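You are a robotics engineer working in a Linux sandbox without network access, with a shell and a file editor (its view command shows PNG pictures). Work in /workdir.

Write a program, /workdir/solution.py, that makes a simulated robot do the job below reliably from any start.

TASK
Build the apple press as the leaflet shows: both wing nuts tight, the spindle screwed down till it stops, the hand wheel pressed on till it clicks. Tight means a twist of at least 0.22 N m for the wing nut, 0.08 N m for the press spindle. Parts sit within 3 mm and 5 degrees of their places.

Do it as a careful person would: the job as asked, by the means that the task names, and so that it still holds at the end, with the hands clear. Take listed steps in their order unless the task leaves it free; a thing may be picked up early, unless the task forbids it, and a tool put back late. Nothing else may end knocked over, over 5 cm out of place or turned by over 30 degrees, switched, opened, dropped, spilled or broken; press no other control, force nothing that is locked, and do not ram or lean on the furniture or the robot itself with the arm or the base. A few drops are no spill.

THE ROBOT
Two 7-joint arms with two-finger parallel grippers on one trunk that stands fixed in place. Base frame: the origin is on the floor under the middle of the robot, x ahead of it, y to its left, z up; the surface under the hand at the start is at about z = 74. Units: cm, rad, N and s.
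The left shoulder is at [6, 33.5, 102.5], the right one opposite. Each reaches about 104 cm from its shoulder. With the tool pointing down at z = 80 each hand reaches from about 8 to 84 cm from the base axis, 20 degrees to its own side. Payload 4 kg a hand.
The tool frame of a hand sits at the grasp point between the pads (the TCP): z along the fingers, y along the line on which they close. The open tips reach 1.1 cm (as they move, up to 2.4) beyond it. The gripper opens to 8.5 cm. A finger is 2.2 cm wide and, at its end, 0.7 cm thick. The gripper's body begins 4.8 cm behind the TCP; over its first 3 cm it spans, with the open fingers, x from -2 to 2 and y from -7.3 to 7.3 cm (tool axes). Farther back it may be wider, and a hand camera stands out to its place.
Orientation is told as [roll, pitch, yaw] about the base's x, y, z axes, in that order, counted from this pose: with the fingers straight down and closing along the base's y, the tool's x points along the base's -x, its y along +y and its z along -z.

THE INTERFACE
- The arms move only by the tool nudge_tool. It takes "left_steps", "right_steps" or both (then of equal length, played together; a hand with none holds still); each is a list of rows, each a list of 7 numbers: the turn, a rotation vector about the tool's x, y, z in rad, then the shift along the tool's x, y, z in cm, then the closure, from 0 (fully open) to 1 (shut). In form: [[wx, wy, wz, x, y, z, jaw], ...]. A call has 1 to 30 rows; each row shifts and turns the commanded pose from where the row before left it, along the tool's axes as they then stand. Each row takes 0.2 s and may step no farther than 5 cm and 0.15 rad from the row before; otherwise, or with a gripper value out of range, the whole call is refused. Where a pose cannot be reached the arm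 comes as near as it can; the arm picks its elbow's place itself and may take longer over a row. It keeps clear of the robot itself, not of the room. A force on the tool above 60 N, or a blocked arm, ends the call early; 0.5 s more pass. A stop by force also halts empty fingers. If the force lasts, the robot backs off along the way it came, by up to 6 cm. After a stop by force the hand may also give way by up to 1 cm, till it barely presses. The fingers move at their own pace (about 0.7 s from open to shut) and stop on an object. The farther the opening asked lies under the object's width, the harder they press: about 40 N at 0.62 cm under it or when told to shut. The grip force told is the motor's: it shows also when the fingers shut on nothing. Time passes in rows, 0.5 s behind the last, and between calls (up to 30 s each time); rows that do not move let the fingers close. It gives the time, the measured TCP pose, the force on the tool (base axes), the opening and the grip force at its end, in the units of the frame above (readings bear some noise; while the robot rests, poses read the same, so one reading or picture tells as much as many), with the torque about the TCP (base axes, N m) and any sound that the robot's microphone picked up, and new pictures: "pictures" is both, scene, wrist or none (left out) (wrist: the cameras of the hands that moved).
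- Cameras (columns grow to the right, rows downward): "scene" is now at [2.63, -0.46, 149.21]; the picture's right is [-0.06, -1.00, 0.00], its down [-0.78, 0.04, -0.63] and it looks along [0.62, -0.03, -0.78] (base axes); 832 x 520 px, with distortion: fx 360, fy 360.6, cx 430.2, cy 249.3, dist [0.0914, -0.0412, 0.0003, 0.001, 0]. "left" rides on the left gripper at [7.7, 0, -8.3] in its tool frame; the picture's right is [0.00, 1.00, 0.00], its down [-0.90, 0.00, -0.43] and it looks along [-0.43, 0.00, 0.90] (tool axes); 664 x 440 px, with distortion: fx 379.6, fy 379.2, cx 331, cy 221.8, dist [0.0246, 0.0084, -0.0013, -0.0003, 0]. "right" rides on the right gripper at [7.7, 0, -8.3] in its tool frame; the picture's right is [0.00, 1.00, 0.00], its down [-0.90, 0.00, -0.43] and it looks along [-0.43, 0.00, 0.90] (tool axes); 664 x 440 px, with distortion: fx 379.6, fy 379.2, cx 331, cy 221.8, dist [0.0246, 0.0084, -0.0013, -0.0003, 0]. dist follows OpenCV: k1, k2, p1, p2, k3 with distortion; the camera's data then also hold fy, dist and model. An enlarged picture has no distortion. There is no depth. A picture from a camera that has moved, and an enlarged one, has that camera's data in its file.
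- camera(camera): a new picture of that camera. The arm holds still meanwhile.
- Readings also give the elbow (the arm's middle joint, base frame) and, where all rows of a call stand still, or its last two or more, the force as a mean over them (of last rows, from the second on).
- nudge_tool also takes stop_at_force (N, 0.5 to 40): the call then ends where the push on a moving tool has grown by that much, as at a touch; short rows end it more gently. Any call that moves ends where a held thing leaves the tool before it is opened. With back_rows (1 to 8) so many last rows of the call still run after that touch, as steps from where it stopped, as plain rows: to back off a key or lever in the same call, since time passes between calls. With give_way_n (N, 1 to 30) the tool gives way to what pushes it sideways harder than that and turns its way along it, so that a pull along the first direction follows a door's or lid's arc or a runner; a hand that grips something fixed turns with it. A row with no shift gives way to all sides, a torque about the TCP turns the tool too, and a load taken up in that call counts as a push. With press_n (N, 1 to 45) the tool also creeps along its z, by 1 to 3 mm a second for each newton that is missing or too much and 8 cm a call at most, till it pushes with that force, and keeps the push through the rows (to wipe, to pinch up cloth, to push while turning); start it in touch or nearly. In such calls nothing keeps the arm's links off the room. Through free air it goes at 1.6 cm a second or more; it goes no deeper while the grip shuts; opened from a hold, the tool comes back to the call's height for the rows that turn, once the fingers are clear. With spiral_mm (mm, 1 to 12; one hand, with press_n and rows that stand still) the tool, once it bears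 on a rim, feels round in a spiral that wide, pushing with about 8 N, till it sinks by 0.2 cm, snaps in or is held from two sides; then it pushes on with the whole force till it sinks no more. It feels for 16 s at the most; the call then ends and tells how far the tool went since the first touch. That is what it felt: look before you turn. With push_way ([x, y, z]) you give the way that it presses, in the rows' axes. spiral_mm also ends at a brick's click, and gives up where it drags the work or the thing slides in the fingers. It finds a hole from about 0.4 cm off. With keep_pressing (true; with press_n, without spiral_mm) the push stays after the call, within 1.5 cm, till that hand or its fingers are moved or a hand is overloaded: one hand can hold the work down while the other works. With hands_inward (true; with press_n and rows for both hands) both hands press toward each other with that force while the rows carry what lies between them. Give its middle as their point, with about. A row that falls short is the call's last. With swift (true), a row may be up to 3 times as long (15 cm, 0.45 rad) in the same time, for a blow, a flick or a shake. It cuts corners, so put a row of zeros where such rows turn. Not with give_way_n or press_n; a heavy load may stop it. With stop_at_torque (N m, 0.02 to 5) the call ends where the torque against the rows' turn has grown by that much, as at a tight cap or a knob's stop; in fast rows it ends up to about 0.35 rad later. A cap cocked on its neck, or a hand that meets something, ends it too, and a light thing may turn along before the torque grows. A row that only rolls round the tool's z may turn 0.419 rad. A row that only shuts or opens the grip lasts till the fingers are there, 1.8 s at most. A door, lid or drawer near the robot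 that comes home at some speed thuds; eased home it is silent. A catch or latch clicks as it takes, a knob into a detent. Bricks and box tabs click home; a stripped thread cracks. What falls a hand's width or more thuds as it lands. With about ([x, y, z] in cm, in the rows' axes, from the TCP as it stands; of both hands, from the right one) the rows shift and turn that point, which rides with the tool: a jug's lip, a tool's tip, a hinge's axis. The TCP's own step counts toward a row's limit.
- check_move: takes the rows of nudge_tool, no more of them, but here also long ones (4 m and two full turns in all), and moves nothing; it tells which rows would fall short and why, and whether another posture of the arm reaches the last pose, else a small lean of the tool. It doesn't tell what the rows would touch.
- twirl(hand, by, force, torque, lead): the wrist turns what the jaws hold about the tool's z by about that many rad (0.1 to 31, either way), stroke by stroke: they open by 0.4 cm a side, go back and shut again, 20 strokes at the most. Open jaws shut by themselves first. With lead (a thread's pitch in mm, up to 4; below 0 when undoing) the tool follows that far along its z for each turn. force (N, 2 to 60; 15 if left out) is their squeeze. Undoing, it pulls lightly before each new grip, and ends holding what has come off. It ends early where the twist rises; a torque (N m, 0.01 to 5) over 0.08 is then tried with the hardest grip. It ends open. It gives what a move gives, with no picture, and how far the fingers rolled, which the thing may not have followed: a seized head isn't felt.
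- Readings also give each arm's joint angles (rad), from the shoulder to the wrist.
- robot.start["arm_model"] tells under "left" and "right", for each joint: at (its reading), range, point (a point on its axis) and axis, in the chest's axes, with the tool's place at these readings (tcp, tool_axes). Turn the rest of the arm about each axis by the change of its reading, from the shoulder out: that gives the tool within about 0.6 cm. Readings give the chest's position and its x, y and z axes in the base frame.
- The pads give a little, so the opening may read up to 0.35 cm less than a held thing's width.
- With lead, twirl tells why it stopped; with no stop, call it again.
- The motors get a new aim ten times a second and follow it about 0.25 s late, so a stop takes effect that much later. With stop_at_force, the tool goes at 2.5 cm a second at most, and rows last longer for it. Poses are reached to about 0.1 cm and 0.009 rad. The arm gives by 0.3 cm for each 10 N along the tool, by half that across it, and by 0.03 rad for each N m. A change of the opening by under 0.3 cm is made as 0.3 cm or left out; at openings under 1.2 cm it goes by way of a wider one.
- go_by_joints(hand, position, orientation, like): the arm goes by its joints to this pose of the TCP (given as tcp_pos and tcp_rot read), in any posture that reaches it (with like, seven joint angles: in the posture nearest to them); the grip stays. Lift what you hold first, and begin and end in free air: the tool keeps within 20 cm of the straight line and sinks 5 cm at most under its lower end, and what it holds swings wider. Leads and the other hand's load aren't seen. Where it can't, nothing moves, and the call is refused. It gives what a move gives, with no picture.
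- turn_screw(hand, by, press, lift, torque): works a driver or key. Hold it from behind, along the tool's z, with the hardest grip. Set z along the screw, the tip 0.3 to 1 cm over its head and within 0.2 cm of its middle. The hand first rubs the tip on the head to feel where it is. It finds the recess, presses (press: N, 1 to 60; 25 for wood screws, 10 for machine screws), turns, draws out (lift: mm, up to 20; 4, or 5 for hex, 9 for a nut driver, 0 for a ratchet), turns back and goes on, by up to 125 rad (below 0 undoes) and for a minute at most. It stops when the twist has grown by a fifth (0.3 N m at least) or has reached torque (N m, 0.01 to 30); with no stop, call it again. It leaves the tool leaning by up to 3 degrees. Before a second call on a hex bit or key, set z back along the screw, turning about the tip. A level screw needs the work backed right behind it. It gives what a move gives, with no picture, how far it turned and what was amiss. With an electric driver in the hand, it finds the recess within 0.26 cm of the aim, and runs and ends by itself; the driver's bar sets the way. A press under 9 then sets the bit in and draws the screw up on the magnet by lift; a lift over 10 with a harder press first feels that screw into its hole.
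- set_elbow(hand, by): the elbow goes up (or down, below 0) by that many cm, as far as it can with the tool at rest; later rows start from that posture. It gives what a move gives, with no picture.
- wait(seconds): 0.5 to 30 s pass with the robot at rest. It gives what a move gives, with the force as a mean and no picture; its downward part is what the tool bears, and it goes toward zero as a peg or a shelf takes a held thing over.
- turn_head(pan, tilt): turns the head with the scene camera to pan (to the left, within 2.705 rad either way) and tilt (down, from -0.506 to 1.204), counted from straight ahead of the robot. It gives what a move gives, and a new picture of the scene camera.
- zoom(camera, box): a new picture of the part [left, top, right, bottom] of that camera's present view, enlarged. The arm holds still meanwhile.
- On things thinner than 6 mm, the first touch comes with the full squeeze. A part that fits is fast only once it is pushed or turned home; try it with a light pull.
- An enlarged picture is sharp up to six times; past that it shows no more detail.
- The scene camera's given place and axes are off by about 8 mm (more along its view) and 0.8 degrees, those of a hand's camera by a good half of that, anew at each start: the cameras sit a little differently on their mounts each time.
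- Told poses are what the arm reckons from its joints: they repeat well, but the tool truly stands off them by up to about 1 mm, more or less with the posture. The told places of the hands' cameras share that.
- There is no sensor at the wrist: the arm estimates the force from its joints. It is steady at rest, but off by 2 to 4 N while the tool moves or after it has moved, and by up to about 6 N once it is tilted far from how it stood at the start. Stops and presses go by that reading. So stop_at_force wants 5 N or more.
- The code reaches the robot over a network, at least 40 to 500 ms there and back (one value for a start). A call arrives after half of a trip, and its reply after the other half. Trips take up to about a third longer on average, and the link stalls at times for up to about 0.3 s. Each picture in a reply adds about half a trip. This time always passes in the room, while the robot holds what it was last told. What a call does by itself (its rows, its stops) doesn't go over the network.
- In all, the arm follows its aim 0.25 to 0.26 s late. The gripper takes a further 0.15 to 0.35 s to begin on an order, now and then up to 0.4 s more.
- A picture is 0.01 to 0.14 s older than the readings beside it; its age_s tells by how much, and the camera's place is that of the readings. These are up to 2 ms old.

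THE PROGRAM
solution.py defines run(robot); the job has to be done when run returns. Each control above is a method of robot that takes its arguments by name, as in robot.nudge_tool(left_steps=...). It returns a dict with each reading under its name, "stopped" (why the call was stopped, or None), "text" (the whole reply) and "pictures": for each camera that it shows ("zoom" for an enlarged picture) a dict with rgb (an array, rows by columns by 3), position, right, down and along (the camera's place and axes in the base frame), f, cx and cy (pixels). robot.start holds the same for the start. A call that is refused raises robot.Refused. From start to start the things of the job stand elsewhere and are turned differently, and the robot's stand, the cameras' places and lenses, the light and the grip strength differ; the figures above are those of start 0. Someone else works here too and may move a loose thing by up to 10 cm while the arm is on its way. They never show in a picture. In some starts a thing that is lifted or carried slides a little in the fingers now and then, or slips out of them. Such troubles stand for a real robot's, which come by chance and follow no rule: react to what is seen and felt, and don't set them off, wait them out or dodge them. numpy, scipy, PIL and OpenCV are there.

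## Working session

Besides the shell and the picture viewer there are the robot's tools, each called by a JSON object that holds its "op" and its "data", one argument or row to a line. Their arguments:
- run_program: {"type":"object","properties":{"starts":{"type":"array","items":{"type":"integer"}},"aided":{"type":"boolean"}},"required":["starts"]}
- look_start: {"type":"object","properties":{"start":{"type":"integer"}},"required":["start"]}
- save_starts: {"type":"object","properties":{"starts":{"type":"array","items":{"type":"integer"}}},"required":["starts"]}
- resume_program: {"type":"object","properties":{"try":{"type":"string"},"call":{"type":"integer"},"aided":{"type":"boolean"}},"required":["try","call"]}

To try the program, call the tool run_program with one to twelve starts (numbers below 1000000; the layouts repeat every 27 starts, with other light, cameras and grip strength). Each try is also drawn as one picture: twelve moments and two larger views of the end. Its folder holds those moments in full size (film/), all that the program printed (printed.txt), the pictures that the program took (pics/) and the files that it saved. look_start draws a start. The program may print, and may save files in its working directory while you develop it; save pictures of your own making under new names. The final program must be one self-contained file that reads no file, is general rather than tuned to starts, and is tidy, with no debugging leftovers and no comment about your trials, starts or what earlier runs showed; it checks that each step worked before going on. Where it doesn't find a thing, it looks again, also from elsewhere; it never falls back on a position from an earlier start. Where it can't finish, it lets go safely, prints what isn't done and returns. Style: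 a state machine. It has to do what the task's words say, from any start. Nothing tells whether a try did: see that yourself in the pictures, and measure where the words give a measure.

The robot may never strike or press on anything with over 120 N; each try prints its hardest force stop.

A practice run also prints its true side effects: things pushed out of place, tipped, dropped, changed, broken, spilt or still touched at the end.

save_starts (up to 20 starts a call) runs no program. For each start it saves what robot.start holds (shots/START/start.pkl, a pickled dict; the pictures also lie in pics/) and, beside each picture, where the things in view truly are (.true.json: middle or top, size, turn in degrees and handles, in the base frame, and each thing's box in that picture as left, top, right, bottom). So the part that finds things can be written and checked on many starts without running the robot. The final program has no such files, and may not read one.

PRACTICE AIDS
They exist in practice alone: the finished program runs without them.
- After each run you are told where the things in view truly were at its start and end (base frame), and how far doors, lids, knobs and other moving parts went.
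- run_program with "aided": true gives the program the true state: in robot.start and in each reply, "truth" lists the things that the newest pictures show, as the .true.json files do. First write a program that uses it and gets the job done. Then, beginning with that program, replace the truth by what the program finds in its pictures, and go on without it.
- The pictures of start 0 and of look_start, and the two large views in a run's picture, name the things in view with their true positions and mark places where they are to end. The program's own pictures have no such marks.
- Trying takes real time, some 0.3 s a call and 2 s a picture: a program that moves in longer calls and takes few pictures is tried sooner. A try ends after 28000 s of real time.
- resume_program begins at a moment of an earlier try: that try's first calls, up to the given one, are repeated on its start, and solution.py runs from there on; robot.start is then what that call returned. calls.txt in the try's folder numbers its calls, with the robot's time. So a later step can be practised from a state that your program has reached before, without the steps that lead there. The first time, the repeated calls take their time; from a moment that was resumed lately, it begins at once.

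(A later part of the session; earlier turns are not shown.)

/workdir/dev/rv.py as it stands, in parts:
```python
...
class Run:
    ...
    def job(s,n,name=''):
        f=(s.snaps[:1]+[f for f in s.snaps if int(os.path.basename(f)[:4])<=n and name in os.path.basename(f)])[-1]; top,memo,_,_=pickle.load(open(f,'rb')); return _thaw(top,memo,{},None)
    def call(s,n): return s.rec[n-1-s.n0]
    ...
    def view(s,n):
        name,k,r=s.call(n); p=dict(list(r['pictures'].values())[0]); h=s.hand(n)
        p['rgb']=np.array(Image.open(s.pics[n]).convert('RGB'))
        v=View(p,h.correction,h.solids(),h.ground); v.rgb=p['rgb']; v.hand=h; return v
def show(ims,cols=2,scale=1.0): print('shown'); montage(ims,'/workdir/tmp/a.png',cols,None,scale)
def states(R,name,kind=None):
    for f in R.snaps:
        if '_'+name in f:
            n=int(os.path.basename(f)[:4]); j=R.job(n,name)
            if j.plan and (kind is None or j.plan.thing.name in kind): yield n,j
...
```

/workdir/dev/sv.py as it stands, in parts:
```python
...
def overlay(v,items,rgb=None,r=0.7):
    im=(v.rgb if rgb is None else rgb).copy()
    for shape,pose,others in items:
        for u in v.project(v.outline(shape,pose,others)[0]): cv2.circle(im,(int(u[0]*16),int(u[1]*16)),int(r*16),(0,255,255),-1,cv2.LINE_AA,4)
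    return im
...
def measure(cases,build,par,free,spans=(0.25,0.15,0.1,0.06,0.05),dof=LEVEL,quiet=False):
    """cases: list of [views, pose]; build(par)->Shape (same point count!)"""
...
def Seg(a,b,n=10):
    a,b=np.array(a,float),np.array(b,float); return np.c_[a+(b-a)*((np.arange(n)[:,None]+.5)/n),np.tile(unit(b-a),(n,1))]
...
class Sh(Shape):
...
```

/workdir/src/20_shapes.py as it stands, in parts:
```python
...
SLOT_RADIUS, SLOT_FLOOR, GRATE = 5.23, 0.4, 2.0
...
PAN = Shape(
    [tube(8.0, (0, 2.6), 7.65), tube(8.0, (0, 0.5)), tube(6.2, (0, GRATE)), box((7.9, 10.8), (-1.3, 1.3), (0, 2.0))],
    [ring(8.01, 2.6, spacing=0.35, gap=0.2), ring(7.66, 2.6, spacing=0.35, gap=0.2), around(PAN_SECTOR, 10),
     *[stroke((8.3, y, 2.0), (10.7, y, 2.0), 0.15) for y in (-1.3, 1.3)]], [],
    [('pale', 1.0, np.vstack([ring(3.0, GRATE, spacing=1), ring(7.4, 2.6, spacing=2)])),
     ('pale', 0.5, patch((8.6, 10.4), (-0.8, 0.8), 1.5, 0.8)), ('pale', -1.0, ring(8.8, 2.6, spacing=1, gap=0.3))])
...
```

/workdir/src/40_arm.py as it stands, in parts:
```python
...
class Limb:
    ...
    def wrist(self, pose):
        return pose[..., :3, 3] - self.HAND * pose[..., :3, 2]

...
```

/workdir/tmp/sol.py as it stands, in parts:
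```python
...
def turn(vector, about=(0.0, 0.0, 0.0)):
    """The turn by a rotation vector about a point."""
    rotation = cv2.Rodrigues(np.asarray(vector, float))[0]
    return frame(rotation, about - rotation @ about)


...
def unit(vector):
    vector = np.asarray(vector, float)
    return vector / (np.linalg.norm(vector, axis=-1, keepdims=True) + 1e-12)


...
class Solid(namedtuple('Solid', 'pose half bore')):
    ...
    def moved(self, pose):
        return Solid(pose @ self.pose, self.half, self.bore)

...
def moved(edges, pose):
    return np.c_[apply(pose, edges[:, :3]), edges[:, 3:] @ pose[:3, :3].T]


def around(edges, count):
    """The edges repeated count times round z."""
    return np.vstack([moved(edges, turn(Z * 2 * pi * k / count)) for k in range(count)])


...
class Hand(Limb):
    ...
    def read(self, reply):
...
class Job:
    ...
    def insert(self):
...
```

View /workdir/tmp/a.png

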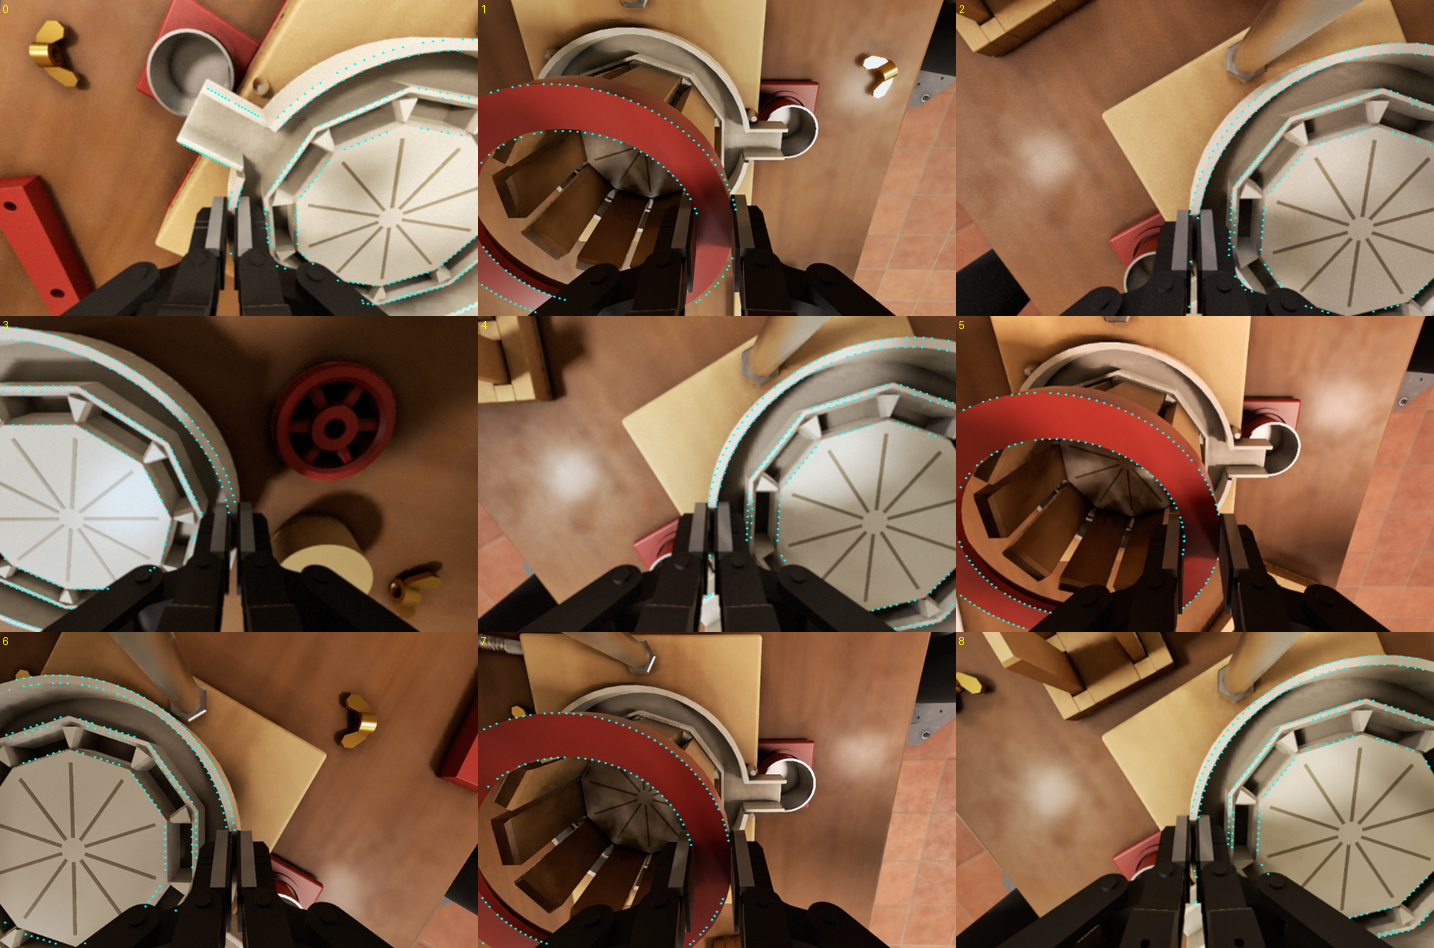

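```bash
cd /workdir && cat > tmp/t.py <<'E'
import sys; sys.path.insert(0,'/workdir/dev')
from rv import *
cases=[]
for s in (1,5,16,23,12):
    R=Run('014_start%d'%s); j=R.job(40); D=[]
    for n in range(40,len(R.rec)):
        name,k,r=R.call(n)
        if name!='nudge_tool': continue
        h=j.bench.hands['right_steps' in k]; h.read(r); w=h.wrist(h.pose); out=unit(w-h.shoulder); up=unit(Z-out*out[2]); e=np.array(r[h.side+'_elbow'])-h.shoulder; e=unit(e-out*(e@out))
        D.append((atan2(-h.sign*np.cross(out,up)@e,up@e),abs(h.joints[4]),abs(h.joints[5]),abs(h.joints[6])))
    D=np.array(D); print(s,'swivel',np.percentile(D[:,0],(0,5,50,95,100)),'q5 max',D[:,1].max(),'q6 min',D[:,2].min(),'q7',D[:,3].max())
    for n,j in states(R,'grasp','pan'): cases.append([[R.view(n)],j.plan.thing.pose])
def build(p): return Sh(PAN.solids,[around(moved(np.vstack([Seg((p['a'],y,GRATE),(p['b'],y,GRATE),8) for y in (-p['w'],p['w'])]+[Seg((p['b'],-.05,GRATE),(p['b'],.05,GRATE),2)]),turn(Z*pi/10)),10),PAN.edges])
par,P=measure(cases[:4],build,dict(a=0.8,b=4.2,w=.09),['w','b'],spans=(0.1,0.06,0.05))
show([overlay(c[0][0],[(build(par),T,[])],r=1) for c,T in list(zip(cases,P))[:2]],2,1)
E
rm -f tmp/a.png; python3 tmp/t.py
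```

```text
1 swivel [-0.653 -0.47  -0.001  0.276  0.554] q5 max 0.593 q6 min 0.3 q7 1.873
5 swivel [-0.578 -0.514 -0.147  0.336  0.425] q5 max 0.604 q6 min 0.377 q7 1.573
16 swivel [-0.931 -0.728 -0.369  0.013  0.092] q5 max 0.778 q6 min 0.494 q7 1.688
23 swivel [-0.66  -0.472 -0.095  0.311  0.33 ] q5 max 0.552 q6 min 0.511 q7 1.571
12 swivel [-0.663 -0.366 -0.014  0.229  0.251] q5 max 0.693 q6 min 0.618 q7 2.466
{'w': 0.082, 'b': 4.212} med 0.25
shown
```

View /workdir/tmp/a.png

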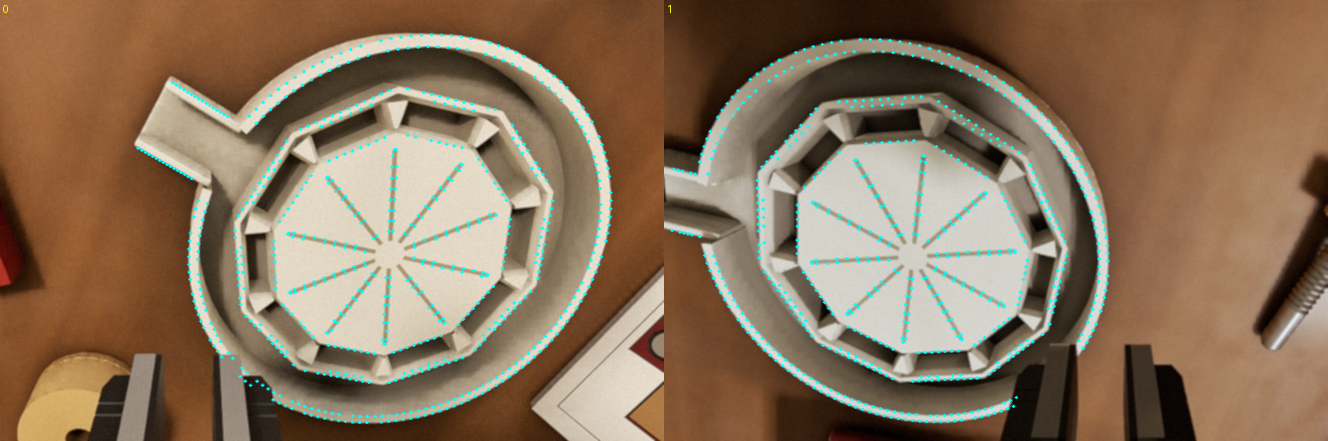

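```bash
cd /workdir && ls && wc -l src/*.py dev/*.py
```

```text
build.py
dev
montage.py
pics
runs
shots
solution.py
src
start0
tmp
   251 src/10_geometry.py
   127 src/20_shapes.py
   243 src/30_vision.py
   162 src/40_arm.py
   103 src/50_hand.py
   105 src/60_parts.py
   115 src/70_plans.py
   155 src/75_bench.py
   176 src/85_job.py
    55 dev/ba.py
    14 dev/brief.py
    23 dev/e1.py
    43 dev/e2.py
    21 dev/e3.py
    42 dev/e4.py
    14 dev/e5.py
   115 dev/hook.py
    10 dev/ld.py
    75 dev/lib0.py
    46 dev/meas.py
    44 dev/offline.py
    32 dev/rv.py
    68 dev/sv.py
    38 dev/xlib.py
  2077 total
```

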